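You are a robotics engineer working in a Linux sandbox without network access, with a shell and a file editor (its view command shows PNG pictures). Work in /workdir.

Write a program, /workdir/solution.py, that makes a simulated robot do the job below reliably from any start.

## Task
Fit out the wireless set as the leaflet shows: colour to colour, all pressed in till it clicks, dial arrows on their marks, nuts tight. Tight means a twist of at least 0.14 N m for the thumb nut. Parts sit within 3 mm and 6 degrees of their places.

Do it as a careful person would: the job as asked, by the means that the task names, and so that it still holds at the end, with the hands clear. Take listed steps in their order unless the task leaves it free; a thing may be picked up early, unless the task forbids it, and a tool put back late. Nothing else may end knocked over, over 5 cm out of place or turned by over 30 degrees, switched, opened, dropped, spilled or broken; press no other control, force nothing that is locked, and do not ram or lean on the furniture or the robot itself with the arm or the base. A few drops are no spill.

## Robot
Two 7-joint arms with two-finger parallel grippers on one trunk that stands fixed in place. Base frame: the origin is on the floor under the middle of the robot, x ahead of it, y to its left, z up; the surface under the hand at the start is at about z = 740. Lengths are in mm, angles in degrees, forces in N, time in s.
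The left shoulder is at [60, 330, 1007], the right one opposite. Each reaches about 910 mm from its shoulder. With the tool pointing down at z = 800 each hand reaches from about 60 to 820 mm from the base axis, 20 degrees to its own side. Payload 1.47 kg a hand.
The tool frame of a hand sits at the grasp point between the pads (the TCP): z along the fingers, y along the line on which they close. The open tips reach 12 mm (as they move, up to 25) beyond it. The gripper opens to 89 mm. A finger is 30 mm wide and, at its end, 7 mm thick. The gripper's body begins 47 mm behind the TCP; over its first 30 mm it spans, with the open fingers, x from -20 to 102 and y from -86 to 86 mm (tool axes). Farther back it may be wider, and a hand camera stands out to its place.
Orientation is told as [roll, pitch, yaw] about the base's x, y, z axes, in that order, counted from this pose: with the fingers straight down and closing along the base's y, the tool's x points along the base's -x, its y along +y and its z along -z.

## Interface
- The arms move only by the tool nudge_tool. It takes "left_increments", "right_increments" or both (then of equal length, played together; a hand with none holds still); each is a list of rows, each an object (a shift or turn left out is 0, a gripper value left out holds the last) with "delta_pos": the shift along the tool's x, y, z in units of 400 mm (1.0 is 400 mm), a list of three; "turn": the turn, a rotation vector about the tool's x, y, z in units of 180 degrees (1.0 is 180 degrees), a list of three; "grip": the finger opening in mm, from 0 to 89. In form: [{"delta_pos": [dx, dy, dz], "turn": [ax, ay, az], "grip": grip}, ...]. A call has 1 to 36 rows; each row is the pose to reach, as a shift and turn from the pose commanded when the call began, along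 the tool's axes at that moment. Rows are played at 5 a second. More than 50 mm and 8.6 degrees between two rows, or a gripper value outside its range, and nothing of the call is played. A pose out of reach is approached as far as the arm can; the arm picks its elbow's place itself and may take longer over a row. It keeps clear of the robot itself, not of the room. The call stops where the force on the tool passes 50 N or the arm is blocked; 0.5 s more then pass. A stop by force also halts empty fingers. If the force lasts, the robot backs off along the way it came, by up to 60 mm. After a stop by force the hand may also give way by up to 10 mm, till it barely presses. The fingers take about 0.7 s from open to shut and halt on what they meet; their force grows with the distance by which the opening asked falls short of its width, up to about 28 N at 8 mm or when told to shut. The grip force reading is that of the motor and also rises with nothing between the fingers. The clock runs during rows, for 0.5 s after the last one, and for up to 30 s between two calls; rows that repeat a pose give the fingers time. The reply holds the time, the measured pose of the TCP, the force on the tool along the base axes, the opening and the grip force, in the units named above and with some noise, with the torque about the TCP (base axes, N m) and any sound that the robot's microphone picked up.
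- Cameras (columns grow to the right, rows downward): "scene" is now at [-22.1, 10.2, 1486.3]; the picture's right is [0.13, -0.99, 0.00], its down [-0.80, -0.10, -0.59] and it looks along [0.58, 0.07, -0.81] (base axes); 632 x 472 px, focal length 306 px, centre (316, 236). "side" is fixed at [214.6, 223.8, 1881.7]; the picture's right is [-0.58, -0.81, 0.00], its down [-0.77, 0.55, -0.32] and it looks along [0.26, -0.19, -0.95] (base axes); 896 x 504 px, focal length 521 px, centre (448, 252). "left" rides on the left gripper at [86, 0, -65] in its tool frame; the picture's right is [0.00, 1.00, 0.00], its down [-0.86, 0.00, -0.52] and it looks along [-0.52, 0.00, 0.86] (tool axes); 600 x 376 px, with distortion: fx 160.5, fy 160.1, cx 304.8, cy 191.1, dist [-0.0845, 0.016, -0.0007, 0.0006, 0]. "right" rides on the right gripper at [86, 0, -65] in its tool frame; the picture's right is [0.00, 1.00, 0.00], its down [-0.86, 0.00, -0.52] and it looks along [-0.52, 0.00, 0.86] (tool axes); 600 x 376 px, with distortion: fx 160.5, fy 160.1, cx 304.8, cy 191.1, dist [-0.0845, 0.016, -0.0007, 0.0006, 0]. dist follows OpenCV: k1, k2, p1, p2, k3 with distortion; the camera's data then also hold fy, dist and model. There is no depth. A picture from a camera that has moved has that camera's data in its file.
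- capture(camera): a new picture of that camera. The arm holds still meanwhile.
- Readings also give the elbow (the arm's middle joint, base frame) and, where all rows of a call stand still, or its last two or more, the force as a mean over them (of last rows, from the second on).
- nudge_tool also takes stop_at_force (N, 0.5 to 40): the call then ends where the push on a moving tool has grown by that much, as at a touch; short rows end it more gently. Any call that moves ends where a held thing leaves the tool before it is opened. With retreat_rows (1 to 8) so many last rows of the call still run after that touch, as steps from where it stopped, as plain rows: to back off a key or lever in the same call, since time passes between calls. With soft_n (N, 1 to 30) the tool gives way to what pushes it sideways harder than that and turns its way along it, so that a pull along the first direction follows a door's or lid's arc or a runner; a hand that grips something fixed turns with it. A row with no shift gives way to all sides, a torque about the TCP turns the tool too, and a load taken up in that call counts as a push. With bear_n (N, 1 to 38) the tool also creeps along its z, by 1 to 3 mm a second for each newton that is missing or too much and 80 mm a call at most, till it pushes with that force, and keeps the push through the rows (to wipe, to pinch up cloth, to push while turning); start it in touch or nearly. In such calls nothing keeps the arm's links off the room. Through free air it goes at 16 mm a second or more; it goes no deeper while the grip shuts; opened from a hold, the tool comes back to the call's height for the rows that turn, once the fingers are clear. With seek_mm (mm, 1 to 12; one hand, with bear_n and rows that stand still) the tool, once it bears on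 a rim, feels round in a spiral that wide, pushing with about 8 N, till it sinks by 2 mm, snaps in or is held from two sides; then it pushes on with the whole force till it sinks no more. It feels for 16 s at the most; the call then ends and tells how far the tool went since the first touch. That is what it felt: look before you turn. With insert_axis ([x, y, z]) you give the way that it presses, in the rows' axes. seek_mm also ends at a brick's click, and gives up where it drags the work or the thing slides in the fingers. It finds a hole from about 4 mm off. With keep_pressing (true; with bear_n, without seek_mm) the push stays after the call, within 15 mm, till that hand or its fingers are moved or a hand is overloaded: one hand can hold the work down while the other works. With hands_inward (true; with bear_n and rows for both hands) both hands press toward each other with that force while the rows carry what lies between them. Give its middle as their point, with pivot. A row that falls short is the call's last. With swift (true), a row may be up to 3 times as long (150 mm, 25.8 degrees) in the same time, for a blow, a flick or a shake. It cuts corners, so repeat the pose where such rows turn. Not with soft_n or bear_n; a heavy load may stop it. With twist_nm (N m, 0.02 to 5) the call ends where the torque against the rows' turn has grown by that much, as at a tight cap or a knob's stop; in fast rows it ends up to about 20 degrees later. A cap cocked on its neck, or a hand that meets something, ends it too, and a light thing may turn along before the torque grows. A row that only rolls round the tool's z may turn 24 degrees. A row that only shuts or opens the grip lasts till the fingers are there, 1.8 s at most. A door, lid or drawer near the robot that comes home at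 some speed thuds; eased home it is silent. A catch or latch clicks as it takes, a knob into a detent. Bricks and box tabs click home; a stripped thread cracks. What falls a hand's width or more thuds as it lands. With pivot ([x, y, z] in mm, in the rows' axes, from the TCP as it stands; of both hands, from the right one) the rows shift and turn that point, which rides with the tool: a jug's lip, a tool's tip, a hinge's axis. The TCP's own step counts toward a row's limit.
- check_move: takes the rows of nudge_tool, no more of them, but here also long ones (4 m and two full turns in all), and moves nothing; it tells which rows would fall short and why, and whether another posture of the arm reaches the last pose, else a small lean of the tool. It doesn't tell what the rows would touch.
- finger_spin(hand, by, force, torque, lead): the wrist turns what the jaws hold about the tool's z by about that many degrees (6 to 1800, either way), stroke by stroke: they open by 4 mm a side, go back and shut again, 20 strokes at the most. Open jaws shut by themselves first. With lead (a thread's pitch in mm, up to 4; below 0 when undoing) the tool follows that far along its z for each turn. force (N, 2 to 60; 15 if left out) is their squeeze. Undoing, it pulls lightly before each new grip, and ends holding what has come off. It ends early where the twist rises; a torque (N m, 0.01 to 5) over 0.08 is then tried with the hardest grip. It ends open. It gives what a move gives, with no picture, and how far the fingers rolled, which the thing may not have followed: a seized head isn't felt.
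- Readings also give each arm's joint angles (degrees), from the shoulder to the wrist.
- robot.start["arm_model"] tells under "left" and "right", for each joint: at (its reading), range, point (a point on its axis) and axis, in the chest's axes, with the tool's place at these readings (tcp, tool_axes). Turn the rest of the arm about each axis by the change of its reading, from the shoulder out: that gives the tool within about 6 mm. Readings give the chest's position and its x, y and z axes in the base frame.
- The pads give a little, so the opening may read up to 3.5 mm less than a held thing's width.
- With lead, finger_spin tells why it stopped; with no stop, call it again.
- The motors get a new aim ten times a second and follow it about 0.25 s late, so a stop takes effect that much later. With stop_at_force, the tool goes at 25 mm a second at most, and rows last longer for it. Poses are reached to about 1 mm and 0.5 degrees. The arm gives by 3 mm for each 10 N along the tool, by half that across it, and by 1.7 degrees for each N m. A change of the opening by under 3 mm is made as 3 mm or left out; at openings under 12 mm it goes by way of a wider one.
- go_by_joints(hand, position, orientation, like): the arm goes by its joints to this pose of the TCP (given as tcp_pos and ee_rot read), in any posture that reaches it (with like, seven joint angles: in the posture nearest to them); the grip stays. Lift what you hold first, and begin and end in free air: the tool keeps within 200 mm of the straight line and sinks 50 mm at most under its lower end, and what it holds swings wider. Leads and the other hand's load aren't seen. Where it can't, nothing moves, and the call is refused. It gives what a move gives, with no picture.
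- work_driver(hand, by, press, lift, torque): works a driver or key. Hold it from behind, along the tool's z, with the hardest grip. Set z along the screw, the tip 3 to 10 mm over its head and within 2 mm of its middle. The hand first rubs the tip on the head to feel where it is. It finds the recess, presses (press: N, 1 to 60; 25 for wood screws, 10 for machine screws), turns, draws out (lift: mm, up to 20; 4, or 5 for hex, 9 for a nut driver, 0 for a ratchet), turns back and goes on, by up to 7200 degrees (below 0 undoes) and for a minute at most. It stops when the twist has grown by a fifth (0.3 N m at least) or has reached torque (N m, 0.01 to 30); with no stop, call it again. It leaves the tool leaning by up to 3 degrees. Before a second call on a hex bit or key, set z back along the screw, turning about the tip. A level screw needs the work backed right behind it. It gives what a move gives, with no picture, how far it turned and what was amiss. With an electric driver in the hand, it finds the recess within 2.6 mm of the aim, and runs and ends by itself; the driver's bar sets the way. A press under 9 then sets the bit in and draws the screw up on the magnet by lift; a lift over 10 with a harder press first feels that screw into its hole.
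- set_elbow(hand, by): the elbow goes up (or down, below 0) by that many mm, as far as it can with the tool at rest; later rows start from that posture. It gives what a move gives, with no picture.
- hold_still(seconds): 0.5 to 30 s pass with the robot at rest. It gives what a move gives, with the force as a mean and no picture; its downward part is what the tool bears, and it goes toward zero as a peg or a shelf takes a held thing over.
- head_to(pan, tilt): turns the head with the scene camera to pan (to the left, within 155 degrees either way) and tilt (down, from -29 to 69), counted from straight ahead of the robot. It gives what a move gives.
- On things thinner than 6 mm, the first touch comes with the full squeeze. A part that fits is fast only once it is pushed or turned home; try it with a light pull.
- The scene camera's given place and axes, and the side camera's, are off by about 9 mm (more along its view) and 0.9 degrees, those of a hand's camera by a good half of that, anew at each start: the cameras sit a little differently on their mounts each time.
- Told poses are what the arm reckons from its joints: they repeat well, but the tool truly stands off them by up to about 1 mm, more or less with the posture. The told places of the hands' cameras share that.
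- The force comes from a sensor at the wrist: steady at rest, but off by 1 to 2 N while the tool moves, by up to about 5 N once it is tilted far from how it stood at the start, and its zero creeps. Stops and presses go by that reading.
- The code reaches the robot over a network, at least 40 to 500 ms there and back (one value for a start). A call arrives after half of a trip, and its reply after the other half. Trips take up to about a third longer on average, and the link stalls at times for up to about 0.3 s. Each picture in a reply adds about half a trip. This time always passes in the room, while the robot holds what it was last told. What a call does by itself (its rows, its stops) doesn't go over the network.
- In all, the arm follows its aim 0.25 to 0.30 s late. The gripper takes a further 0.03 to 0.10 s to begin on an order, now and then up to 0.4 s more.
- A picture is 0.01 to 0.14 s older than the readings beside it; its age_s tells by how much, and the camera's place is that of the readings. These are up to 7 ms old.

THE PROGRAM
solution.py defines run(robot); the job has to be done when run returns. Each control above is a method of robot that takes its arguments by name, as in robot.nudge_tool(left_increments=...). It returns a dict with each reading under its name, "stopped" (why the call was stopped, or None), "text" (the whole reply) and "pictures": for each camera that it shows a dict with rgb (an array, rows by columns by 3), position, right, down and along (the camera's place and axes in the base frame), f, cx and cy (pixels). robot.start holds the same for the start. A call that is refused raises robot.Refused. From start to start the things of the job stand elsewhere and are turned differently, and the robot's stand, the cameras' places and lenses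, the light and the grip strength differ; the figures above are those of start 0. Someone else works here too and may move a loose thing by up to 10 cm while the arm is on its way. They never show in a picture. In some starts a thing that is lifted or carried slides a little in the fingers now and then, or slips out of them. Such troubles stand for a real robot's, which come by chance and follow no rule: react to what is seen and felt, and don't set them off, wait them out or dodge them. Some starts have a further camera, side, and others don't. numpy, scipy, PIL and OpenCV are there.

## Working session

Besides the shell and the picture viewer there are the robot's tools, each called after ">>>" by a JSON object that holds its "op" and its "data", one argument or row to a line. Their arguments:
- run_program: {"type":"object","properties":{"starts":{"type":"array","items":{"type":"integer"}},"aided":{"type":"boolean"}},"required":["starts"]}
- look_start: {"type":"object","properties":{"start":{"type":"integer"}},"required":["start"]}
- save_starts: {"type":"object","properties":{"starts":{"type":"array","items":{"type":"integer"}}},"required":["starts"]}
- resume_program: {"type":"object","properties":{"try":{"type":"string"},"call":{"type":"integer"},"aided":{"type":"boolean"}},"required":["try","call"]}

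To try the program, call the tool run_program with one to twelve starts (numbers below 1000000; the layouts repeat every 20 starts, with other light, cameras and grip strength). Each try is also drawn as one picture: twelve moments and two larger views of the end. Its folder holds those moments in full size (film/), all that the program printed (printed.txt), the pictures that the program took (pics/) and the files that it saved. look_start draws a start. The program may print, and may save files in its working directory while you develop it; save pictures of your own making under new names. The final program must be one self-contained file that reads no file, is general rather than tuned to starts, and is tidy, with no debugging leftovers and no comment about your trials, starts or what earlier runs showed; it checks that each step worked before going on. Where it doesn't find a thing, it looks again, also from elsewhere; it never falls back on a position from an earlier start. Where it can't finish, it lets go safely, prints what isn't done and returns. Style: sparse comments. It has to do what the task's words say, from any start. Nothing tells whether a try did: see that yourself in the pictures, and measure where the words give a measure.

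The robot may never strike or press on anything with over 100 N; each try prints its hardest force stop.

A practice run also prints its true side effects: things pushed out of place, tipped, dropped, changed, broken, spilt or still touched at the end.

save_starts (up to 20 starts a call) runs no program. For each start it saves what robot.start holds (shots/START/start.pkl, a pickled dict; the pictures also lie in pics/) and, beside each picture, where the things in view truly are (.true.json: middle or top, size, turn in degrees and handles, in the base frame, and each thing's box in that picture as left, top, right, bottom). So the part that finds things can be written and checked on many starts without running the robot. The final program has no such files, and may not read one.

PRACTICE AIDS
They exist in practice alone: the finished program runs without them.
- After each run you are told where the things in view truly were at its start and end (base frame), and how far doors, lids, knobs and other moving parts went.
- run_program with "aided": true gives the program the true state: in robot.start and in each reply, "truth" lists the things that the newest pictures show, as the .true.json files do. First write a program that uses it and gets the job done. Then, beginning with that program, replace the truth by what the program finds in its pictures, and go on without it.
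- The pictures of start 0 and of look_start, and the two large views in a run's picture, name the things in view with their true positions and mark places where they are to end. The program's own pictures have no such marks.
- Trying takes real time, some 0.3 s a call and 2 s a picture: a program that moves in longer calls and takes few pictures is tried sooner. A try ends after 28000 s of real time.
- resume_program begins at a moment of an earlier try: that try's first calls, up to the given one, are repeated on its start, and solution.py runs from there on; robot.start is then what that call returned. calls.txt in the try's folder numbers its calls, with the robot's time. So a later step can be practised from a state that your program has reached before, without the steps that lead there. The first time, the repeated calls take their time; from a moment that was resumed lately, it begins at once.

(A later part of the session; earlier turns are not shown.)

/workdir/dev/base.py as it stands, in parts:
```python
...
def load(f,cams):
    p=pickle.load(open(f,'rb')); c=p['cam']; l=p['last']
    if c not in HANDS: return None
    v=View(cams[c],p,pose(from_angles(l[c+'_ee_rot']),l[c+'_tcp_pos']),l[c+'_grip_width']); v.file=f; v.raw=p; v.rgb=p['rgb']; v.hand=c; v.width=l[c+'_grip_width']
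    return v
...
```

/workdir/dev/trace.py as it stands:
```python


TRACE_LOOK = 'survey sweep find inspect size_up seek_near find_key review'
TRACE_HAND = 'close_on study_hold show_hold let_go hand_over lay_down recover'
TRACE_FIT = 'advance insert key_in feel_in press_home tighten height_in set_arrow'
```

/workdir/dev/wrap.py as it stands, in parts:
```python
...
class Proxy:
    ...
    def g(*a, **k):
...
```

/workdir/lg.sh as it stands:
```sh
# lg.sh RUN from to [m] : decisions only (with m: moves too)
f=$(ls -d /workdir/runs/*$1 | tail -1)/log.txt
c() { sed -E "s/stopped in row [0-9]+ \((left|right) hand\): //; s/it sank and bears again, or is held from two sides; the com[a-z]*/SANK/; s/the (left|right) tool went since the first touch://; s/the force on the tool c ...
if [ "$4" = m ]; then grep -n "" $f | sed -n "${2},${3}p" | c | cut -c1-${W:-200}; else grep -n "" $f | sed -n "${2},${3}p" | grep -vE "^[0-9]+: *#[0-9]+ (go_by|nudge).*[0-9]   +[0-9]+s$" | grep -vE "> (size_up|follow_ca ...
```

```bash
cd /workdir && cat src/l_plan.py
```

```text
# ---------------------------------------------------------------- planning

@dataclass(eq=False)
class Seat:
    """Where a part belongs, in the case's frame; how far above that it enters, and below what height it is surely in."""
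    kind: Kind
    frame: np.ndarray
    entry: float
    snug: float
    done: bool = False

    @property
    def snaps(self):
        return self.kind.name not in ("link", "nut")


def leaflet():
    upright = np.eye(3)
    steps = [("link", np.mean(STUDS, axis=0), 829.5, 17, 5, upright)]
    steps += [("nut", stud, 839.2, 12, 9, upright) for stud in STUDS]
    steps += [("cartridge", CLIPS, 828, 15, 6, spin(Y, 90))]
    steps += [("knob", shaft, 832, 13, 8, upright) for shaft in KNOB_SHAFTS]
    steps += [("dial", shaft, 832, 13, 8, upright) for shaft in DIAL_SHAFTS]
    steps += [(f"{paint} plug", place, 839.2, 11, 6.5, upright) for paint, *place in PLUG_SOCKETS]
    steps += [(f"{paint} coil", place, 844.5 + COIL_RADII[paint], 12, 7, upright) for paint, *place in COIL_SOCKETS]
    steps += [(f"{paint} valve", place, 867, 17, 6.5, spin(Z, -90)) for paint, *place in VALVE_SOCKETS]
    return [Seat(KINDS[name], pose(rot, [*place, z]), entry, snug) for name, place, z, entry, snug, rot in steps]


@dataclass
class Grip:
    arm: Arm
    frame: np.ndarray
    width: float
    askew: bool = False


@dataclass
class Move:
    """A part's way from where it lies to a seat or a resting place, by one grip or by two with a change of hands."""
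    cost: float = np.inf
    grips: tuple = ()
    target: np.ndarray = None
    seat: Seat = None


def like_misses(part, tools):
    """The extra cost of tool poses that are turned like those in which the part was missed."""
    return sum(3 * np.exp(-(angle_between(tools[..., :3, 2], tool[:3, 2]) ** 2 + wrap(angle_between(tools[..., :3, 1], tool[:3, 1]), 180) ** 2) / 30 ** 2)
               for tool in part.missed)


class Planner:
    def __init__(self, room, arms, parts):
        self.room, self.arms, self.parts, self.dice = room, arms, parts, np.random.default_rng(0)

    def ground(self, *without):
        held = [arm.load for arm in self.arms]
        return self.room.ground() + union(part.solids for part in self.parts if part not in (*without, *held))

    def world(self, *without):
        return self.ground(*without) + self.room.fittings() + self.room.walls()

    def takings(self, part, *without):
        """The costs of the grasps where the part lies."""
        start, grasps = levelled(part.kind, part.frame), part.kind.grasps
        return grasps.judge(start, self.world(part, *without), self.arms) + like_misses(part, (start @ grasps.copies)[:, None] @ grasps.frames)

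    def snatch(self, part):
        """The cost and grip by which to get a part out of a tight place; the fingers may stand askew and turn it as they shut."""
        world, hull = self.world(part).near(part.frame[:3, 3], 700), carry(part.frame, part.kind.shape.hull)
        axis, best = part.frame[:3, 2 if part.kind.round else 0], (np.inf, None)
        for turn, width, (points, length), _ in grips_of(part.kind.name):
            if not np.allclose(turn, np.eye(3)):
                continue
            spine, tip = carry(part.frame, points), tip_reach(width)
            spread = np.array([180, 60, 35, 1, 14, 8])
            tries = self.dice.uniform(-1, 1, (4000, 6)) * spread + (0, 0, 0, 0, 0, 8)
            for share in (0.2, 0.15, 0.1, 0.06, 0.04, 0.02, 0.01):
                yaw, lean, roll, along, aside, depth = tries.T
                rots = spin(Z, yaw) @ spin(Y, lean) @ spin(X, roll) @ TOOL_DOWN
                anchors = spine.mean(axis=0) + np.outer(along, spine[-1] - spine[0]) / 2
                tools = pose(rots, anchors - turned(rots, np.c_[aside, 0 * aside, tip - depth]))
                x, y, z = np.moveaxis(carry(inverse(tools), hull), -1, 0)
                y = y * (np.abs(x) < 17) * (z < tip + 1)
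                tools, widths = shifted(tools, rots[:, :, 1] * (y.max(axis=1) + y.min(axis=1))[:, None] / 2), np.ptp(y, axis=1)
                x, _, z = np.moveaxis(carry(inverse(tools), spine), -1, 0)
                fingers = np.concatenate([FINGERS[round(width) + 0 * widths.astype(int), :8], FINGERS[np.minimum(widths + 6, 89).astype(int)]], axis=1)
                cost = (pad_cost(x, tip - z, length)[1] + (np.degrees(np.arcsin(np.abs(rots[:, :, 1] @ axis))) / 35) ** 2 + np.maximum(widths - 82, 0) * 50
                        + grip_risk(tools, fingers, world, part.frame[:3, 3]) + like_misses(part, tools) + (roll / 30) ** 2 + (lean / 60) ** 2)
                order = np.argsort(cost)[:400]
                costs = cost[order] + [np.minimum(arm.reach(shifted(tools[order], 25 * Z), world, spare=6)[0], 80) for arm in self.arms]
                arm, pick = np.divmod(costs.argmin(), len(order))
                if costs.min() < min(best[0], 14):
                    best = costs.min(), Grip(self.arms[arm], inverse(part.frame) @ tools[order[pick]], widths[order[pick]], True)
                tries = np.repeat(tries[order[np.argsort(costs.min(axis=0))[:50]]], 24, axis=0)
                tries += self.dice.normal(0, share, tries.shape) * np.minimum(spread, 90) * self.dice.uniform(0, 2, (len(tries), 1))
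        return best

    def join(self, part, taking, giving, target, keyed):
        """The best move, given the costs of the grasps where the part lies and at the target."""
        grasps, spare = part.kind.grasps, inverse(part.frame) @ levelled(part.kind, part.frame)
        free = giving if keyed else np.broadcast_to(giving.min(axis=1, keepdims=True), giving.shape)
        total = taking + free
        arm, index = np.divmod(total.argmin(), total[0].size)
        cost, holds = total.min(), [(arm, index)]
        for first, second in ((0, 1), (1, 0)):
            if taking[first].min() + free[second].min() + 4.5 < cost:
                pair, take, give = grasps.hand_over(taking[first], free[second], self.dice)
                if pair + 3 < cost:
                    cost, holds = pair + 3, [(first, take), (second, give)]
        if np.isinf(cost):
            return Move()
        arm, (copy, k) = holds[-1][0], np.divmod(holds[-1][1], len(grasps.frames))
        if not keyed:
            target = target @ grasps.copies[giving[arm, :, k].argmin()] @ inverse(grasps.copies[copy])
        grips = [Grip(self.arms[arm], spare @ grasps.frame(index), grasps.width[index % len(grasps.frames)]) for arm, index in holds]
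        return Move(cost, grips, target @ inverse(spare))

    def resting_places(self, part, tilt, toward, world, count=5):
        """Poses in open places on the table, the trays or the panel, the handiest first."""
        room, shape = self.room, part.kind.shape
        points = shape.hull @ spin(Y, tilt).T
        radius, height = np.linalg.norm(points[:, :2], axis=1).max(), -points[:, 2].min()
        spots = level_grid(pose(pos=[(room.near + room.far) / 2, (room.left + room.right) / 2, 0]),
                           (room.far - room.near) / 2, (room.left - room.right) / 2, 0, 15).reshape(-1, 3)
        spots[:, 2] = room.level(spots)
        rims = spots[:, None] + circle(8) * (radius + 12)
        spots = spots[np.all((room.level(rims) == spots[:, 2:]) & room.inside(rims, 20), axis=1)]
        distances = world.distances(spots + 10 * Z)
        rise = world.frames[:, 2, 3] + dot(np.abs(world.frames[:, 2, :3]), world.halves) - spots[:, 2:]
        space, elbow_room = (np.where(rise > least, distances, 1e3).min(axis=1) - radius for least in (2, 60))
        cost = np.linalg.norm(spots - toward, axis=1) / 250 - np.minimum(space, 50) / 25 - np.minimum(elbow_room, 130) / 50
        cost += 1.0 * (spots[:, 2] > TRAY) + 0.5 * (spots[:, 2] < TRAY) + np.where(room.inside(spots, 70), 0, 1)
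        chosen = []
        for spot in spots[space > 8][np.argsort(cost[space > 8])]:
            if len(chosen) < count and all(np.linalg.norm(spot - other) > 110 for other in chosen):
                chosen.append(spot)
        yaws = (0,) if tilt % 180 == 0 and part.kind.round else (0, 180, 90, 270)
        return [pose(spin(Z, yaw) @ spin(Y, tilt), spot + height * Z) for spot in chosen for yaw in yaws]

    def route(self, part, seat, ready=True):
        """The next move that brings the part toward its seat; one that is not ready has to be stood up first."""
        kind, grasps, world = part.kind, part.kind.grasps, self.world(part)
        start, taking = levelled(kind, part.frame), self.takings(part)
        if np.isinf(taking.min()):
            return Move()
        keyed = kind.keyed and ready
        home = self.room.case @ seat.frame @ (inverse(part.frame) @ start if keyed else pose())
        lever = np.linalg.norm((grasps.centre @ seat.frame[:3, :3].T)[:, :2], axis=1) / 15
        homes = [home, home @ REVERSE][:1 + (kind.name == "cartridge")]
        givings = [grasps.judge(frame, world, self.arms, {"nut": 1, "valve": 31}.get(kind.sort, 65), 38) + lever for frame in homes]
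        best = min((self.join(part, taking, giving, frame, keyed) for frame, giving in zip(homes, givings) if ready), key=lambda move: move.cost, default=Move())
        best.seat, onward = seat, np.min(givings, axis=(0, 2))
        for rest in self.resting_places(part, kind.rests[0], (start + home)[:3, 3] / 2, world) if best.cost > 8 else ():
            there = grasps.judge(rest, world, self.arms)
            rest_of_way = np.min(there.min(axis=1) + onward) + 1
            if np.isinf(rest_of_way) and np.isinf(best.cost):
                rest_of_way = there.min() + 30
            if taking.min() + there.min() + rest_of_way < best.cost:
                move = self.join(part, taking, there, rest, False)
                move.cost += rest_of_way
                best = min(best, move, key=lambda move: move.cost)
            if best.cost < taking.min() + onward.min() + 9:
                break
        return best

    def put_aside(self, part, away_from):
        """A move that lays the part down in the open, much as it lies now."""
        kind, world = part.kind, self.world(part)
        start = levelled(kind, part.frame)
        taking, best = self.takings(part), Move()
        tilt = kind.rests[(spin(Y, np.array(kind.rests))[:, 2] @ start[2, :3]).argmax()]
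        tilts = dict.fromkeys([kind.rests[0]] if kind.sort == "coil" or tilt == 46 else [kind.rests[0], tilt])
        for tilt in tilts if np.isfinite(taking.min()) else ():
            for rest in self.resting_places(part, tilt, start[:3, 3], world + post(90, TABLE, PANEL, *away_from[:2]), 3):
                best = min(best, self.join(part, taking, kind.grasps.judge(rest, world, self.arms), rest, False), key=lambda move: move.cost)
                if best.cost < taking.min() + 6:
                    return best
        return best

    def in_the_way(self, part):
        """Loose neighbours without which the part could be taken much more safely, the worst first."""
        def best(*without):
            return self.takings(part, *without).min()

        near = [other for other in self.parts if other is not part and not other.seat and other.solids.distance(part.frame[:3, 3]) < 90]
        if near and np.isinf(best(*near)):
            near = [other for other in near if other.solids.distance(part.frame[:3, 3]) < 35]
        elif not near or best(*near) + 4 >= best():
            return []
        return sorted(near, key=lambda other: (best(other), other.solids.distance(part.frame[:3, 3])))
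```

```bash
cd /workdir && cat src/m_look.py
```

```text
# ---------------------------------------------------------------- looking

PARKED, MOST_SWEEPS = (330, 440, 1130), 15
VALVE_KEY = Shape(2).block((12.7, 13.1), (-1.5, 1.5), (-35, -21), "white").block((13, 19.5), (-1.5, 1.5), (-38.5, -35.5), "white")


def eye_pose(eye, yaw, down):
    """The tool pose that brings its camera to this place, looking along the yaw and so many degrees down."""
    rot = spin(Z, yaw) @ spin(Y, np.subtract(down, 58.8)) @ TOOL_DOWN
    return pose(rot, eye - turned(rot, CAMERA[:3, 3]))


def way_out(arm, tool, width, world, length=45.0):
    """The freest straight way out of this pose for the fingers, as a shift."""
    angles = np.arange(-90, 91, 10)
    ways = spin(Y, angles) @ -Z @ tool[:3, :3].T
    frames = shifted(tool, ways[:, None] * (length * np.linspace(0.15, 1, 9) ** 2)[:, None])
    gaps = np.minimum(clearance(frames, finger_spheres(width), world), clearance(frames, BODY, world))
    merit = np.minimum(gaps, 4).min(axis=1) + np.minimum(gaps, 20).mean(axis=1) / 5 + ways[:, 2] - np.abs(angles) / 150
    return length * ways[np.argmax(merit - np.minimum(arm.reach(frames[:, -1], Solids())[0], 50) / 10)]


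def stiff(shift, turn, rot=np.eye(3)):
    """A stiffness for refine, from how far a pose may be off along and about the axes of rot."""
    axes = np.kron(np.eye(2), rot)
    return axes @ np.diag(4 / np.square(np.r_[np.broadcast_to(shift, 3), np.broadcast_to(turn, 3)])) @ axes.T


def corrected(view, seen, true):
    """The view, moved so that what it showed at one frame lies at the other."""
    view = copy(view)
    view.told = true @ inverse(seen) @ view.told
    return view


def unseen_side(views, place):
    return 0.7 * Z - unit(sum((unit(view.eye - place) for view in views), 0 * Z) * (1, 1, 0))


def key_spin(kind, frame, views, cover, turns):
    """For each turn, how plainly the views show a valve's key there."""
    views = [corrected(view, shifted(frame, seen[:3, 3] - frame[:3, 3]), frame) for view in views
             for seen in refine(kind.shape, frame[None], [view], (2, 1.5, 1), cover, stiff(1.0, 0.2))]
    frames, cover = frame @ pose(spin(Z, turns)), cover + kind.shape.solids.grown(-1).moved(frame)
    return np.sqrt(edge_score(VALVE_KEY, frames, views, cover) * skin_score(VALVE_KEY, frames, views, cover))


def arrow_spin(kind, frame, views, cover, turns):
    """For each turn, how well the views' pictures of a dial's top match its arrow."""
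    arrow = cv2.fillPoly(np.zeros((233, 233), np.uint8), [np.int32(np.multiply(ARROW, 8) + 116)], 1)
    arrow = cv2.GaussianBlur(arrow.astype(np.float32), (0, 0), 6)[::4, ::4]
    face, total, weight = level_grid(pose(), 14.5, 14.5, 11, 0.5), np.zeros(len(turns)), 0.05
    within = (np.linalg.norm(face[..., :2], axis=-1) < 14.5).astype(np.float32)
    for view in views:
        facing = dot(unit(view.eye - frame[:3, 3]), frame[:3, 2])
        if facing > 0.35 and view.shows(carry(frame, face[within > 0][::20]), cover).mean() > 0.85:
            plans = (view.sample(view.project(level_grid(frame @ pose(spin(Z, turn)), 17.5, 17.5, 11, 0.5))).mean(axis=-1) for turn in turns)
            trust = (facing * 150 / np.linalg.norm(view.eye - frame[:3, 3])) ** 2
            total += trust * np.nan_to_num([cv2.matchTemplate(plan, arrow, cv2.TM_CCOEFF_NORMED, mask=within).max() for plan in plans], posinf=0)
            weight += trust
    return np.maximum(total / weight, 0) ** 2 * 0.6


def best_spin(kind, frame, views, cover, span=180):
    """The frame spun about its axis to where the arrow or key shows, and how plainly it shows."""
    turns = np.arange(-span, span, 1.0)
    scores = (key_spin if kind.sort == "valve" else arrow_spin)(kind, frame, views, cover, turns)
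    return frame @ pose(spin(Z, turns[ndimage.gaussian_filter1d(scores, 2, mode="wrap").argmax()])), scores.max()


class Lookout:
    """Keeps track of where things are, and moves the arms among them."""

    def __init__(self, robot):
        state = dict(robot.start, clicks=0)
        self.arms = [Arm(robot, hand, state) for hand in HANDS]
        self.arms[0].other, self.arms[1].other = self.arms[::-1]
        self.parts = [Part(seat.kind) for seat in leaflet()]
        self.room, self.planner, self.ghosts, self.sweeps = None, None, [], 0

    def loose(self):
        return [part for part in self.parts if not part.seat]

    def world(self, arm):
        things = self.planner.world() if self.planner else box((200, 1500), (-1500, 1500), (0, 1010))
        return things + arm.other.solids()

    def cover(self, part):
        """What may hide the part from a camera."""
        return self.planner.world(part).grown(-0.7).near(part.frame[:3, 3], 200)

    def go(self, arm, tool, then=None, stages=9):
        """Travel to the tool pose, in a posture that also suits the pose that is to follow."""
        world = self.world(arm)
        first, (q,) = arm.reach((tool if then is None else then)[None], world, arm.q, 2.5)
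        second, (q,) = arm.reach(tool[None], world, q, 1.25, 6.0)
        if np.isinf(first + second):
            raise Trouble("out of reach")
        arm.travel(q, tool, world, self.room.inside if arm.load else None, stages)

    def park(self, arm):
        tools = pose(spin(Z, np.arange(0, 360, 30)) @ TOOL_DOWN, np.multiply(PARKED, (1, arm.side, 1)))
        for _ in range(3):
            with suppress(Trouble):
                if np.linalg.norm((arm.tool - tools[0])[:3, 3]) > 20:
                    self.go(arm, tools[arm.reach(tools, Solids(), arm.q, cling=3.0)[0].argmin()])
                return
            arm.nudge(shifted(arm.aim, way_out(arm, arm.tool, arm.width, self.world(arm), 60)), stop_at_force=6, step=5)
        raise Trouble(f"the {arm.hand} arm is hemmed in")

    def use(self, arm):
        """Have the other arm keep out of this one's way."""
        if not arm.other.load:
            self.park(arm.other)

    def peek(self, arm, tool, room=0.0):
        """A picture from this pose, raised till the hand has so much room; none if the arm can't get there."""
        with suppress(Trouble):
            if arm.load:
                return []
            self.use(arm)
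            if arm.width < 85:
                arm.grip(89)
            tools = shifted(tool, np.outer(np.arange(0, 150, 5), Z))
            self.go(arm, tools[np.argmax(clearance(tools, arm.spheres(), self.planner.world()) > room)], stages=3)
            return [arm.capture()]
        return []

    def overview(self):
        """Views from high above, and the case's frame as they show it."""
        views = []
        for x, apart, yaw, down in ((314, 330, 0, 59), (560, 340, 180, 79), (480, 250, 180, 85), (640, 420, 180, 70)):
            for arm in self.arms:
                with suppress(Trouble):
                    self.go(arm, eye_pose([x, 70 + arm.side * apart, 1160], yaw, down))
                    views.append(arm.capture())
            if len(views) >= 4:
                case, likeness = spot_case(views)
                if likeness > 0.24 - 0.01 * len(views):
                    return views, case
        raise Trouble("the set was not found")

    def view_panel(self, case):
        views = []
        for arm in self.arms:
            for yaw, down in ((-100, 60), (-140, 85), (180, 50), (130, 85), (90, 75)):
                eye = case[:3, 3] + (-20, 80 * arm.side, PANEL) - 195 * spin(Z, arm.side * yaw) @ spin(Y, down) @ X
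                views += self.peek(arm, eye_pose(np.minimum(eye, (self.room.far - 45, 1e4, 1e4)), arm.side * yaw, down), 38)
        return views

    def tune_cameras(self, case):
        """Calibrate the hands' cameras on the panel; gives the case's frame."""
        views, guesses, cameras = [], [case], [arm.camera for arm in self.arms]
        for _ in range(2):
            views += self.view_panel(guesses[0])
            with suppress(Trouble):
                guesses = [spot_case(views)[0], case]
                case = tune(views, guesses, cameras)
                for camera in cameras:
                    balance(views, case, camera)
                return case
        raise Trouble("the panel was not recognised")

    def survey(self):
        """Find the set and the parts; look closer at what is doubtful, and again for what is missing."""
        views, case = self.overview()
        room = self.room = Room(case)
        room.extras = box((0, 1500), (-1500, 1500), (0, 865))
        self.planner = Planner(room, self.arms, self.parts)
        room.case = self.tune_cameras(case)
        room.trays = np.array([find_tray(views, room.case, end) for end in (-1, 1)])
        low = self.sweep()
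        room.measure(views + low)
        room.measure_back(views + low, Solids())
        self.find(self.parts, low)
        room.measure_back(views + low, union(part.solids for part in self.parts))
        for tries in range(3):
            for part in self.parts:
                if part.frame is not None and part.score < part.kind.sure * (1.15 if tries == 0 and "cream" in part.kind.name else 0.95):
                    with suppress(Trouble):
                        self.inspect(part)
            if tries == 2 or all(part.frame is not None for part in self.parts):
                break
            self.review()
        found = [part for part in self.parts if part.frame is not None]
        room.measure_back(views + low, union(part.solids for part in found))
        room.holders = union(HOLDERS[part.kind.name].moved(levelled(part.kind, part.frame)) for part in found
                             if part.kind.name in HOLDERS and room.level(part.frame[:3, 3]) == TRAY)

    def sweep(self):
        """Low views all over the table, from other places each time."""
        (_, right, _), (far, left, _) = self.room.spread()
        ahead, aside, down = ((0, 0, 74), (-40, 70, 88), (20, -60, 58))[self.sweeps % 3]
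        self.sweeps += 1
        xs, ys = far + ahead - np.array([50, 150, 250, 350]), np.linspace(left + 30, right - 30, 6) + aside
        lanes = [(self.arms[0], ys[2::-1]), (self.arms[1], ys[3:])]
        return [view for arm, own in lanes for lane, y in enumerate(own) for x in xs[::(-1) ** lane]
                for view in self.peek(arm, eye_pose([x, y, 898 + down], 180, down), 10)]

    def find(self, parts, views, near=None, ghosts=()):
        """Look for these parts in the views, all over the table or about a place, but not where the ghosts are."""
        room = self.room
        low, high = np.array([room.near, room.right, 0]), np.array([room.far + 70, room.left, PANEL + 1 if self.sweeps > 1 else TRAY + 1])
        if near is not None:
            low, high = np.maximum(low, near - 170), np.r_[np.minimum(high, near + 170)[:2], PANEL + 1]
        for part in parts:
            part.frame = None
        if parts and views and np.all(high - low > 40):
            find_parts(parts, [part for part in self.parts if part not in parts] + list(ghosts), views, room, low, high)

    def look(self, place, size, count, without=(), wanted=(), downs=(35, 52, 70), distances=(90, 125, 170)):
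        """Pictures of a place from several sides, the first ones from about the wanted directions."""
        yaw, down, distance, aside, lower = np.array(list(itertools.product(range(0, 360, 30), downs, distances, (-35, 0, 35), (0, 15)))).T
        rays, arms = spin(Z, yaw) @ spin(Y, down) @ X, [arm for arm in self.arms if not arm.load]
        eyes = place - rays * (distance + size)[:, None]
        tools, spheres = eye_pose(eyes, yaw + aside, down + lower), np.r_[finger_spheres(89)[np.r_[0:8, 34:46]], BODY]
        points, holder = place + np.r_[circle(5) * 0.6, [0.4 * Z]] * size, union(arm.solids() for arm in self.arms if arm.load)
        cover = self.planner.world(*without).grown(-0.7) + union(gripper_solids(arm.width).moved(arm.tool) for arm in self.arms if arm.load)
        cost = distance / 40 + np.abs(aside) / 50 + 8 * cover.near(place, 200).hide(*np.broadcast_arrays(points, eyes[:, None])).mean(axis=1)
        tips = carry(tools, spheres[:8, :3])
        cost[(clearance(tools, spheres, self.planner.world() + holder.grown(25) + TRUNK) < 15) | np.any(tips[..., 2] < self.room.level(tips) + 40, axis=1)] = np.inf
        views, wanted = [], list(wanted)
        for _ in range(count + 4):
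            total = cost + (angle_between(-rays, wanted[len(views)]) / 12 if len(views) < len(wanted) else 0)
            best = np.argsort(total)[:200]
            costs = np.array([arm.reach(tools[best], self.room.walls() + holder.grown(30), arm.q)[0] + total[best]
                              + 2 * (bool(views) and arm.camera is not views[-1].camera) for arm in arms])
            if np.isinf(costs.min()):
                break
            pick = best[costs.min(axis=0).argmin()]
            new = self.peek(arms[costs.min(axis=1).argmin()], tools[pick])
            cost += (9 if new else 2) * np.maximum(1 - angle_between(rays, rays[pick]) / 100, 0) ** 2
            cost[pick], views = np.inf, views + new
            if len(views) == count:
                break
        return views

    def size_up(self, part, views):
        """Fit the part afresh near where it was taken to be; gives whether it is there."""
        kind, place = part.kind, part.frame[:3, 3]
        cover, ground = self.cover(part), self.planner.ground(part).near(place, 90)
        if part.socketed or not views:
            return part.socketed
        fits = [polish(kind, part.frame[None], views, cover, ground)]
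        if kind.sort == "coil":
            fits.append(polish(kind, fits[0][0] @ pose(spin(X, np.arange(20, 360, 20))), views, cover, ground))
        if fits[0][1] < kind.sure or kind.sort in ("nut", "knob", "dial", "plug"):
            patch = kind.patches[0]
            fits.append(fit_at(kind, patch, carry(fits[0][0], patch.anchors).mean(axis=0), views, cover, ground))
        frame, part.score = max(fits, key=lambda fit: fit[1])
        part.score *= self.room.belief(frame[:3, 3])
        there = part.score > kind.sure * max(0.6, 0.8 - 0.05 * part.troubles)
        if there:
            part.frame = frame
        return there

    def inspect(self, part):
        """Make sure of the poses of the part and its neighbours from close by; gives the views."""
        kind, place, axis = part.kind, part.frame[:3, 3], part.frame[:3, 2]
        ends = [axis + 0.6 * Z, 0.6 * Z - axis] if kind.name == "knob" and abs(axis[2]) < 0.6 else []
        views = self.look(place, kind.size, 3, without=[part], wanted=ends)
        there = self.size_up(part, views)
        if 0.5 * kind.sure < part.score < 0.9 * kind.sure:
            views += self.look(place, kind.size, 2, without=[part], wanted=[unseen_side(views, place)])
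            there = self.size_up(part, views)
        if not there:
            ghost = Part(kind, part.frame)
            self.seek_near(part, place)
            if part.frame is None or part.score < 0.8 * kind.sure or np.linalg.norm(part.frame[:3, 3] - place) > 4:
                self.ghosts.append(ghost)
                raise Trouble(f"the {kind.name} was not where it had been seen")
        for other in self.loose():
            if other is not part and other.solids.distance(place) < kind.size + 35 and not self.size_up(other, views):
                frame = other.frame
                self.find([other], views, place)
                other.frame = other.frame if other.frame is not None and other.score > other.kind.sure else frame
        return views

    def find_key(self, part, views):
        """Spin the part's frame to its arrow or key; gives whether that was seen."""
        kind, place = part.kind, part.frame[:3, 3]
        if part.frame[2, 2] < (0.97 if kind.sort == "valve" else 0.3):
            return False
        for _ in range(3):
            frame, plainness = best_spin(kind, part.frame, views, self.cover(part))
            if plainness > 0.3:
                break
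            views += self.look(place, kind.size, 1, without=[part], wanted=[unseen_side(views, place)])
        else:
            return False
        if kind.sort == "valve":
            views += self.look(carry(frame, [(17, 0, -32)])[0], 10, 1, without=[part], wanted=[frame[:3, 0] + 0.7 * Z])
            frame = best_spin(kind, frame, views, self.cover(part), 25)[0]
        part.frame = frame
        return True

    def seek_near(self, part, place):
        place = place * (1, 1, 0) + (self.room.level(place) + 15) * Z
        self.find([part], self.look(place, 70, 4, downs=(55, 75), distances=(130, 160)), place)

    def follow_case(self, views, *guesses):
        """The case's frame as these views show it; as it was, if they don't."""
        case = self.room.case
        cover = union(part.solids for part in self.parts).grown(1).moved(inverse(case))
        fits = [calibrate(views, case, (), (5, 3, 2), cover)] + [calibrate(views, guess, (), (14, 10, 7, 5, 3, 2), cover) for guess in (case, *guesses)]
        seen, agreeing = max(fits, key=lambda fit: fit[1].sum() * (1.3 if fit is fits[0] else 1))
        return seen if agreeing.sum() > max(25, len(agreeing) / 2) else case

    def move_case(self, case):
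        for part in self.parts:
            if part.seat or part.socketed:
                part.frame = case @ inverse(self.room.case) @ part.frame
        self.room.case = case

    def review(self):
        """Sweep the table again: follow the case, check the loose parts and look for the missing ones."""
        views = self.sweep()
        close = best_views(views, self.room.case[:3, 3] + PANEL * Z, Solids(), 6)
        self.move_case(self.follow_case(close, spot_case(close)[0]))
        lost = [part for part in self.loose() if part.frame is None or not self.size_up(part, best_views(views, part.frame[:3, 3], self.cover(part), 6))]
        self.find(lost, views, ghosts=self.ghosts)
        self.ghosts = []

    def locate(self, kind):
        """The loose part of this kind that was seen best; sweeps the table for it if need be."""
        for tries in range(4):
            seen = [part for part in self.loose() if part.kind is kind and part.frame is not None]
            if seen:
                return max(seen, key=lambda part: part.score - part.troubles / 10)
            if tries < 3 and self.sweeps < MOST_SWEEPS:
                self.review()
        return None
```

```bash
cd /workdir && cat dev/wrap.py | head -120; cat dev/sm.py; cat lm.sh; cat mk.sh
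```

```text
# ================================================================ DEV WRAPPER
import os, pickle, time, traceback, functools
np.set_printoptions(precision=1, suppress=True, linewidth=200)
LOG = open('log.txt', 'w'); EVENTS = []; DEPTH = [0]; STATE = {'n': 0, 't': 0, 'truth': [], 'job': None}
def log(*a): print(' ' * DEPTH[0] + ' '.join(map(str, a)), file=LOG, flush=True)
def claim(n=40):
    for k in range(n):
        try: os.close(os.open(f'/tmp/claim_{k}', os.O_CREAT | os.O_EXCL)); return k
        except FileExistsError: pass
    return 0
class Proxy:
    def __init__(s, r): s.r = r; s.start = r.start; s.Refused = r.Refused
    def __getattr__(s, name):
        def f(**kw):
            t = time.time(); STATE['n'] += 1
            if STATE['t'] > 5500: raise RuntimeError('too long')
            try: r = getattr(s.r, name)(**kw)
            except s.r.Refused as e:
                log('REFUSED', name, str(e)[:90], *([np.round(kw['like']), 'from', np.round(STATE['q' + kw['hand']])] if 'like' in kw else [])); raise
            if r.get('truth'): STATE['truth'] = r['truth']
            if name == 'capture': return r
            STATE['t'] = r['time']; STATE.update({'q' + h: r[h + '_joint angles'] for h in HANDS})
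            if 'like' in kw and np.abs(np.subtract(kw['like'], STATE['q' + kw['hand']])).max() > 8: log('STRAYED', np.round(kw['like']), np.round(STATE['q' + kw['hand']]))
            h = kw.get('hand') or ('left' if 'left_increments' in kw else 'right')
            extra = [l[:110] for l in r['text'].split('\n') if l and not l.startswith(('left_', 'right_', 'time', 'chest', 'head pan', 'stopped', 'truth')) and 'joints allow' not in l and 'camera moved' not in l]
            opts = {k: v for k, v in kw.items() if k in ('stop_at_force', 'bear_n', 'seek_mm', 'twist_nm', 'by')}
            log(f"#{STATE['n']} {name[:5]} {h[0]} t={r['time']:.0f}", np.array(r[h + '_tcp_pos']), np.round(r[h + '_ee_rot']), 'F', np.array(r[h + '_contact_force']), 'g', r[h + '_grip_width'],
                opts or '', (r['stopped'] or '').replace('stopped in row','row').replace('; the commanded pose is now the measured one','').replace(' hand)',')')[:70], extra or '', '%.0fs' % (time.time() - t))
            return r
        return f
def fr(f):
    if f is None: return 'None'
    return f"{f[:3, 3]} z{(f[:3, 2] * 100).round().astype(int)} x{np.degrees(np.arctan2(f[1, 0], f[0, 0])):.0f}"
def truth_of(part):
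    if part.frame is None: return ''
    c = [t for t in STATE['truth'] if 'centre' in t and part.kind.name in t['name']]
    if not c: return ''
    t = min(c, key=lambda t: np.linalg.norm(t['centre'] - part.frame[:3, 3]))
    return f"| T-off {np.array(t['centre']) - part.frame[:3, 3]} " + ' '.join(f'{k}={t[k]}' for k in t if k in ('turn', 'tilt', 'turn_deg', 'tilt_deg', 'yaw'))
def brief(x):
    if isinstance(x, Part): return f'<{x.kind.name} {fr(x.frame)} s={x.score:.2f} {truth_of(x)}>'
    if isinstance(x, Arm): return x.hand + (' ' + brief(x.load) if x.load else '')
    if isinstance(x, Seat): return f'seat {x.kind.name}'
    if isinstance(x, Grip): return f'grip {x.arm.hand} w{x.width:.0f} {fr(x.frame)}'
    if isinstance(x, Move): return f'move {x.cost:.1f} {[brief(g) for g in x.grips]} -> {fr(x.target)} {"SEAT" if x.seat else "REST"}'
    if isinstance(x, View): return f'v{x.n}'
    if isinstance(x, Kind): return x.name
    if isinstance(x, np.ndarray): return fr(x) if x.shape == (4, 4) else str(x) if x.size < 5 else f'arr{x.shape}'
    if isinstance(x, (list, tuple)): return '[' + ' '.join(map(brief, x[:5])) + ']'
    if isinstance(x, float): return f'{x:.2f}'
    if isinstance(x, Solids): return ''
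    return str(x)[:60]
def plain(x):
    if isinstance(x, Part): return ('part', x.kind.name, x.frame, x.score, x.seat is not None)
    if isinstance(x, Arm): return ('arm', x.hand, x.tool, x.width, x.hold, plain(x.load), x.q)
    if isinstance(x, View): return ('view', x.n)
    if isinstance(x, Seat): return ('seat', x.kind.name, x.frame)
    if isinstance(x, Kind): return ('kind', x.name)
    if isinstance(x, Grip): return ('grip', x.arm.hand, x.frame, x.width)
    if isinstance(x, Move): return ('move', x.cost, plain(x.grips), x.target, x.seat is not None)
    if isinstance(x, (list, tuple)): return [plain(y) for y in x]
    if isinstance(x, Solids): return None
    return x
def dump():
    j = STATE['job']
    if j and j.room:
        r = j.room; sol = lambda s: (s.frames, s.halves, s.rounded)
        pickle.dump(dict(events=EVENTS, views=VIEWS, cams={a.hand: (a.camera.mount, a.camera.steel) for a in j.arms},
                         room=dict(holders=sol(r.holders), case=r.case, trays=r.trays, extras=sol(r.extras), back=sol(r.back), stands=sol(r.stands), near=r.near, far=r.far, left=r.left, right=r.right),
                         start={k: v for k, v in j.arms[0].robot.start.items() if k != 'pictures'}), open('events.pkl', 'wb'))
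def traced(owner, name, after=True):
    f = getattr(owner, name) if owner else globals()[name]
    @functools.wraps(f)
    def g(*a, **k):
        args = a[1:] if owner else a
        if owner in (Fitter, Lookout, Handler): STATE['job'] = a[0]
        before = [brief(x) for x in args]; log('>', name, *before); DEPTH[0] += 1; c = time.process_time()
        ev = dict(name=name, n0=STATE['n'], args=plain(args), parts=plain(STATE['job'].parts) if STATE['job'] else None); EVENTS.append(ev)
        try:
            r = f(*a, **k)
        except Trouble as e:
            DEPTH[0] -= 1; log('!', name, 'TROUBLE', e); ev.update(n1=STATE['n'], trouble=str(e)); dump(); raise
        DEPTH[0] -= 1; ev.update(n1=STATE['n'], after=plain(args), result=plain(r), truth=STATE['truth'])
        if after: log('<', name, '' if r is None else brief(r), *[brief(x) for x, b in zip(args, before) if brief(x) != b], 'cpu %.1f' % (time.process_time() - c))
        if name in ('advance', 'survey'): dump()
        return r
    setattr(owner, name, g) if owner else globals().__setitem__(name, g)
VIEWS = {}
_capture = Arm.capture
def capture(self):
    v = _capture(self); v.n = STATE['n']; VIEWS[v.n] = (self.hand, v.tool, self.width)
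    off = np.linalg.norm(v.told[:3, 3] - (v.tool @ CAMERA)[:3, 3])
    return v
Arm.capture = capture
_init = Trouble.__init__
def _trouble(self, *a): _init(self, *a); log('~', str(a[0])[:100]) if 'refused' not in a[0] else None
Trouble.__init__ = _trouble
for _n in TRACE_LOOK.split(): traced(Lookout, _n)
for _n in TRACE_FIT.split(): traced(Fitter, _n)
for _n in TRACE_HAND.split(): traced(Handler, _n)
traced(None, 'fit_hold')
for _n in ('route', 'put_aside', 'in_the_way', 'snatch'): traced(Planner, _n)
traced(None, 'best_spin'); traced(Arm, 'push')
_leaflet, _run = leaflet, run
def run(robot):
    k = claim(); log('BEGIN', k, time.strftime('%X'), os.getcwd())
    try:
        if SUBSETS:
            seats = leaflet(); seats = [seats[i] for i in SUBSETS[k % len(SUBSETS)]]
            Fitter(Proxy(robot)).fit_out(seats)
            print([(s.kind.name, s.done) for s in seats])
        else: _run(Proxy(robot))
    except Exception:
        log(traceback.format_exc()); print(traceback.format_exc()[-500:])
    dump()
    import resource
    log('END', time.strftime('%X'), 'cpu %.0f' % time.process_time(), 'rss', resource.getrusage(resource.RUSAGE_SELF).ru_maxrss // 1024, 't', STATE['t'])
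# per-run summary of troubles: python dev/sm.py 010 [start]
import sys,glob,re,collections
for d in sorted(glob.glob(f'/workdir/runs/{sys.argv[1]}_*{sys.argv[2] if len(sys.argv)>2 else ""}')):
    L=open(d+'/log.txt').read().split('\n'); out=[]; cur=None; C=collections.Counter()
    for i,l in enumerate(L,1):
        s=l.strip()
        if l.startswith('> advance'):
            name=l.split('seat ')[-1]; name=name.replace(' valve','V').replace(' plug','P').replace(' coil','C')
            if not out or out[-1][0]!=name or done: out.append([name,[]])
            done=False; rest=False
        m=re.match(r'! (advance|set_arrow) TROUBLE (.*)',l)
        if m:
            t=m.group(2)
            for a,b in (('not where','lost'),('not caught','miss'),('has moved','moved'),("can't be taken",'cant'),('did not go in','notin'),('not fast','loose'),('slipped','slip'),('left the tool','slip'),('no room','noroom'),('no clear','noway'),('out of reach','reach'),('stopped','STOP'),('get there','stray'),("can't meet",'nomeet')):
                if a in t: t=b; break
            out[-1][1].append(f'{t}@{i}')
        if s.startswith('> lay_down') and l.startswith(' >') and not any(x.startswith('> recover') for x in L[max(0,i-3):i]): out[-1][1].append('rest'); rest=True
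        if s.startswith('> press_home'): out[-1][1].append('press')
        if s.startswith('> hand_over'): out[-1][1].append('h')
        if "'seek_mm': 4" in s or "'seek_mm': 5" in s: out[-1][1].append(f'again@{i}')
        if l.startswith('> review'): (out[-1][1] if out else []).append('rv')
        if l.startswith('< advance') and not rest: done=True
        for k in ('REFUSED','STRAYED','~ no clear way','~ out of reach'):
            if s.startswith(k): C[k]+=1
    print(d[-3:],'; '.join(f"{n}:{','.join(t)}" for n,t in out if [x for x in t if x!='h']),dict(C),L[-2][:60])
W=230 bash /workdir/lg.sh $1 $2 $3 m | grep -v "go_by\|STRAYED\|REFUSED\|> \(size_up\|fit_hold\|best_spin\|route\|let_go\|study\|find\|sweep\|review\|close_on\|inspect\|recover\|height_in\|press_home\|in_the_way\|put_aside\)\|< \(let_go\|study_hold\|find\|sweep\|recover\|review\|close_on\)" | sed "${4:-s/| T-off[^>]*>/>/g}; s/stopped in row [0-9]* ([a-z]* hand)://; s/row [0-9]* ([a-z]*)://; s/it sank and bears again, or is held from two sides/SANK/; s/\[stops so far[^]]*\]//; s/nudge //" | cut -c1-${C:-175}
# mk.sh [SUBSETS expr | clean]
cd /workdir; rm -f /tmp/claim_*
cat src/*.py > solution.py
if [ "$1" != clean ]; then (cat dev/trace.py; echo "SUBSETS = ${1:-None}"; cat dev/wrap.py) >> solution.py; fi
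python -c "import ast;ast.parse(open('solution.py').read())"; wc -l solution.py
```

```bash
cd /workdir && cat > dev/t81.py <<'EOF'
import sys,glob,pickle,numpy as np
np.set_printoptions(precision=0,suppress=True)
for d in sorted(glob.glob(f'/workdir/runs/{sys.argv[1]}_*')):
    E=pickle.load(open(d+'/events.pkl','rb'))['events']
    for i,e in enumerate(E):
        if e['name']=='insert' and any(k in e['args'][1][1] for k in sys.argv[2].split(',')):
            arm=e['args'][0]; hold=arm[4]; g=np.linalg.inv(hold)
            ho=any(x['name']=='hand_over' for x in E[max(0,i-12):i] if x['n0']>=max([y['n0'] for y in E[:i] if y['name']=='advance'] or [0]))
            sh=sum(1 for x in E[i:] if x['name']=='show_hold' and x['n0']<e.get('n1',1e9))
            print(d[-3:],e['args'][1][1],'H' if ho else '-','w%.0f'%arm[3],'z',g[:3,2]*100,'y',g[:3,1]*100,'p',g[:3,3],'->',e.get('result',e.get('trouble')),'shows',sh)
EOF
python dev/t81.py 014 coil | grep cream; python dev/t81.py 014 coil | grep -v cream | grep -v "True shows 0"; python dev/t81.py 014 coil | grep -c "True shows 0"; python dev/t81.py 014 plug | awk '{print}' | cut -c1-120
```

```text
500 cream coil H w19 z [   0.    0. -100.] y [-100.    0.    0.] p [ 0.  0. 38.] -> True shows 1
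502 cream coil H w19 z [   0.   -0. -100.] y [-100.    0.    0.] p [ 0.  0. 38.] -> True shows 1
503 cream coil H w19 z [  -0.    0. -100.] y [-100.    0.   -0.] p [-0.  0. 38.] -> True shows 1
504 cream coil H w19 z [  -0.    0. -100.] y [-100.    0.   -0.] p [-0.  0. 38.] -> True shows 1
507 cream coil - w19 z [  0.  26. -97.] y [-100.    0.    0.] p [ 0. -4. 30.] -> True shows 0
509 cream coil H w19 z [  0.  26. -97.] y [-100.    0.    0.] p [ 0. -4. 30.] -> True shows 3
510 cream coil - w58 z [ 71.  -0. -71.] y [  -0. -100.    0.] p [-8.  0.  8.] -> the cream coil slipped out shows 0
510 cream coil - w19 z [  0.  71. -71.] y [100.  -0.   0.] p [ -0. -23.  23.] -> True shows 0
511 cream coil H w19 z [   0.   -0. -100.] y [-100.    0.    0.] p [ 0.  0. 38.] -> True shows 1
514 cream coil H w19 z [   0.    0. -100.] y [-100.    0.    0.] p [ 0.  0. 38.] -> True shows 1
515 cream coil H w19 z [  -0.   -0. -100.] y [-100.    0.   -0.] p [ 0.  0. 38.] -> True shows 1
517 cream coil H w19 z [  0.  26. -97.] y [-100.    0.    0.] p [ 0. -4. 30.] -> True shows 1
519 cream coil - w58 z [   0.    0. -100.] y [  0. 100.  -0.] p [12.  0. 10.] -> the cream coil slipped out shows 3
519 cream coil H w19 z [  0. -50. -87.] y [-100.    0.    0.] p [ 0.  4. 38.] -> True shows 0
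500 red coil - w19 z [ -0. -26. -97.] y [-100.    0.   -0.] p [-0. 10. 38.] -> the red coil slipped out shows 0
500 red coil H w19 z [  -0.    0. -100.] y [-100.    0.   -0.] p [-0.  0. 38.] -> True shows 1
502 red coil - w19 z [  -0.   -0. -100.] y [-100.    0.   -0.] p [-0.  0. 38.] -> the red coil slipped out shows 0
502 red coil H w19 z [  -0.   -0. -100.] y [-100.    0.   -0.] p [-0.  0. 38.] -> True shows 1
503 red coil - w62 z [ 50. -32. -80.] y [ -0. -93.  37.] p [-4.  3.  6.] -> True shows 1
507 red coil - w19 z [ -0. -26. -97.] y [100.  -0.  -0.] p [ 0.  5. 34.] -> True shows 1
23
500 red plug H w14 z [   0.   -0. -100.] y [-72. -69.   0.] p [ 0. -0. 29.] -> True shows 0
500 yellow plug H w14 z [  -0.    0. -100.] y [-71.  70.  -0.] p [-0.  0. 36.] -> True shows 0
500 blue plug H w14 z [  -0.    0. -100.] y [-72. -70.  -0.] p [-0.  0. 29.] -> True shows 0
502 red plug H w14 z [  -0.   -0. -100.] y [-49. -87.  -0.] p [-0. -0. 29.] -> True shows 0
502 yellow plug H w14 z [  -0.    0. -100.] y [-97.  26.  -0.] p [-0. -0. 36.] -> True shows 0
502 blue plug H w14 z [ -0. -50. -87.] y [100.  -0.  -0.] p [ 0.  1. 39.] -> True shows 0
503 red plug H w13 z [-48.  51. -71.] y [73. 69. -0.] p [ 12. -13.  11.] -> True shows 0
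503 yellow plug - w13 z [ 71.  -0. -71.] y [  -0. -100.    0.] p [-23.   0.  11.] -> True shows 0
503 blue plug H w13 z [ -0.  50. -87.] y [100.   0.  -0.] p [ 0. -1. 30.] -> True shows 1
504 red plug H w14 z [ 50.   1. -87.] y [   3. -100.    0.] p [ 1.  0. 35.] -> True shows 1
504 yellow plug - w14 z [ 86.   8. -50.] y [  10. -100.   -0.] p [-24.  -2.  10.] -> True shows 1
504 blue plug - w14 z [ 71.  -0. -71.] y [  0. 100.  -0.] p [-23.   0.  11.] -> True shows 0
507 red plug H w14 z [  -0.    0. -100.] y [-73.  68.   0.] p [ 0. -0. 29.] -> True shows 0
507 yellow plug H w14 z [-35.  36. -87.] y [-72. -70.  -0.] p [ 9. -9. 19.] -> True shows 0
507 blue plug - w13 z [ 71.  -2. -71.] y [  -3. -100.    0.] p [-23.   1.  11.] -> True shows 0
509 red plug H w14 z [  1.  50. -87.] y [-100.    3.   -0.] p [-0. -1. 39.] -> True shows 0
509 yellow plug H w14 z [-26.  -0. -97.] y [ -0. 100.   0.] p [ 3.  0. 32.] -> False shows 1
509 yellow plug - w13 z [ 71.  -3. -71.] y [  5. 100.  -0.] p [-23.   1.  11.] -> True shows 1
509 blue plug H w14 z [  -0.   -0. -100.] y [-74.  68.  -0.] p [-0. -0. 29.] -> True shows 1
510 red plug - w14 z [ 87.   0. -50.] y [   0. -100.   -0.] p [-24.  -0.  10.] -> True shows 0
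510 yellow plug H w14 z [   0.    0. -100.] y [-94.  33.  -0.] p [-0.  0. 29.] -> True shows 0
510 blue plug - w13 z [ 50.  -1. -87.] y [  1. 100.   0.] p [-21.   0.   9.] -> False shows 1
511 red plug H w14 z [  1. -71. -71.] y [-100.   -1.    0.] p [-0.  5. 39.] -> True shows 0
511 yellow plug - w13 z [ 70.   6. -71.] y [   9. -100.   -0.] p [-23.  -2.  11.] -> True shows 1
511 blue plug H w14 z [ 13.  48. -87.] y [ 97. -26.   0.] p [-0. -1. 39.] -> True shows 0
514 red plug - w14 z [ 71.   5. -71.] y [ -7. 100.  -0.] p [-23.  -2.  11.] -> True shows 0
514 yellow plug - w14 z [ 86.  -4. -50.] y [  -5. -100.   -0.] p [-24.   1.  10.] -> True shows 1
514 blue plug - w14 z [ 86.   7. -50.] y [   9. -100.    0.] p [-18.  -2.  25.] -> True shows 1
515 red plug - w14 z [ 71.  -4. -71.] y [  6. 100.  -0.] p [-23.   1.  11.] -> True shows 0
515 yellow plug - w14 z [ 71.   1. -71.] y [ -2. 100.  -0.] p [-23.  -0.  11.] -> True shows 1
515 blue plug H w14 z [  9. -49. -87.] y [98. 18.  0.] p [-0.  1. 30.] -> True shows 0
517 red plug - w14 z [ 71.  -2. -71.] y [  3. 100.   0.] p [-23.   1.  11.] -> False shows 1
517 red plug H w14 z [ -3. -50. -87.] y [-100.    6.   -0.] p [ 0.  1. 39.] -> True shows 1
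517 yellow plug H w14 z [   0.    0. -100.] y [-89.  45.  -0.] p [ 0.  0. 29.] -> True shows 0
517 blue plug - w13 z [ 70.   6. -71.] y [ -9. 100.  -0.] p [-23.  -2.  11.] -> True shows 0
519 red plug H w14 z [-27. -42. -87.] y [ 84. -54.  -0.] p [ 9. 14. 17.] -> True shows 0
519 yellow plug - w14 z [ 87.   1. -50.] y [   1. -100.    0.] p [-24.  -0.  10.] -> True shows 1
519 blue plug - w14 z [ 70.   6. -71.] y [ -8. 100.   0.] p [-23.  -2.  11.] -> True shows 0
```

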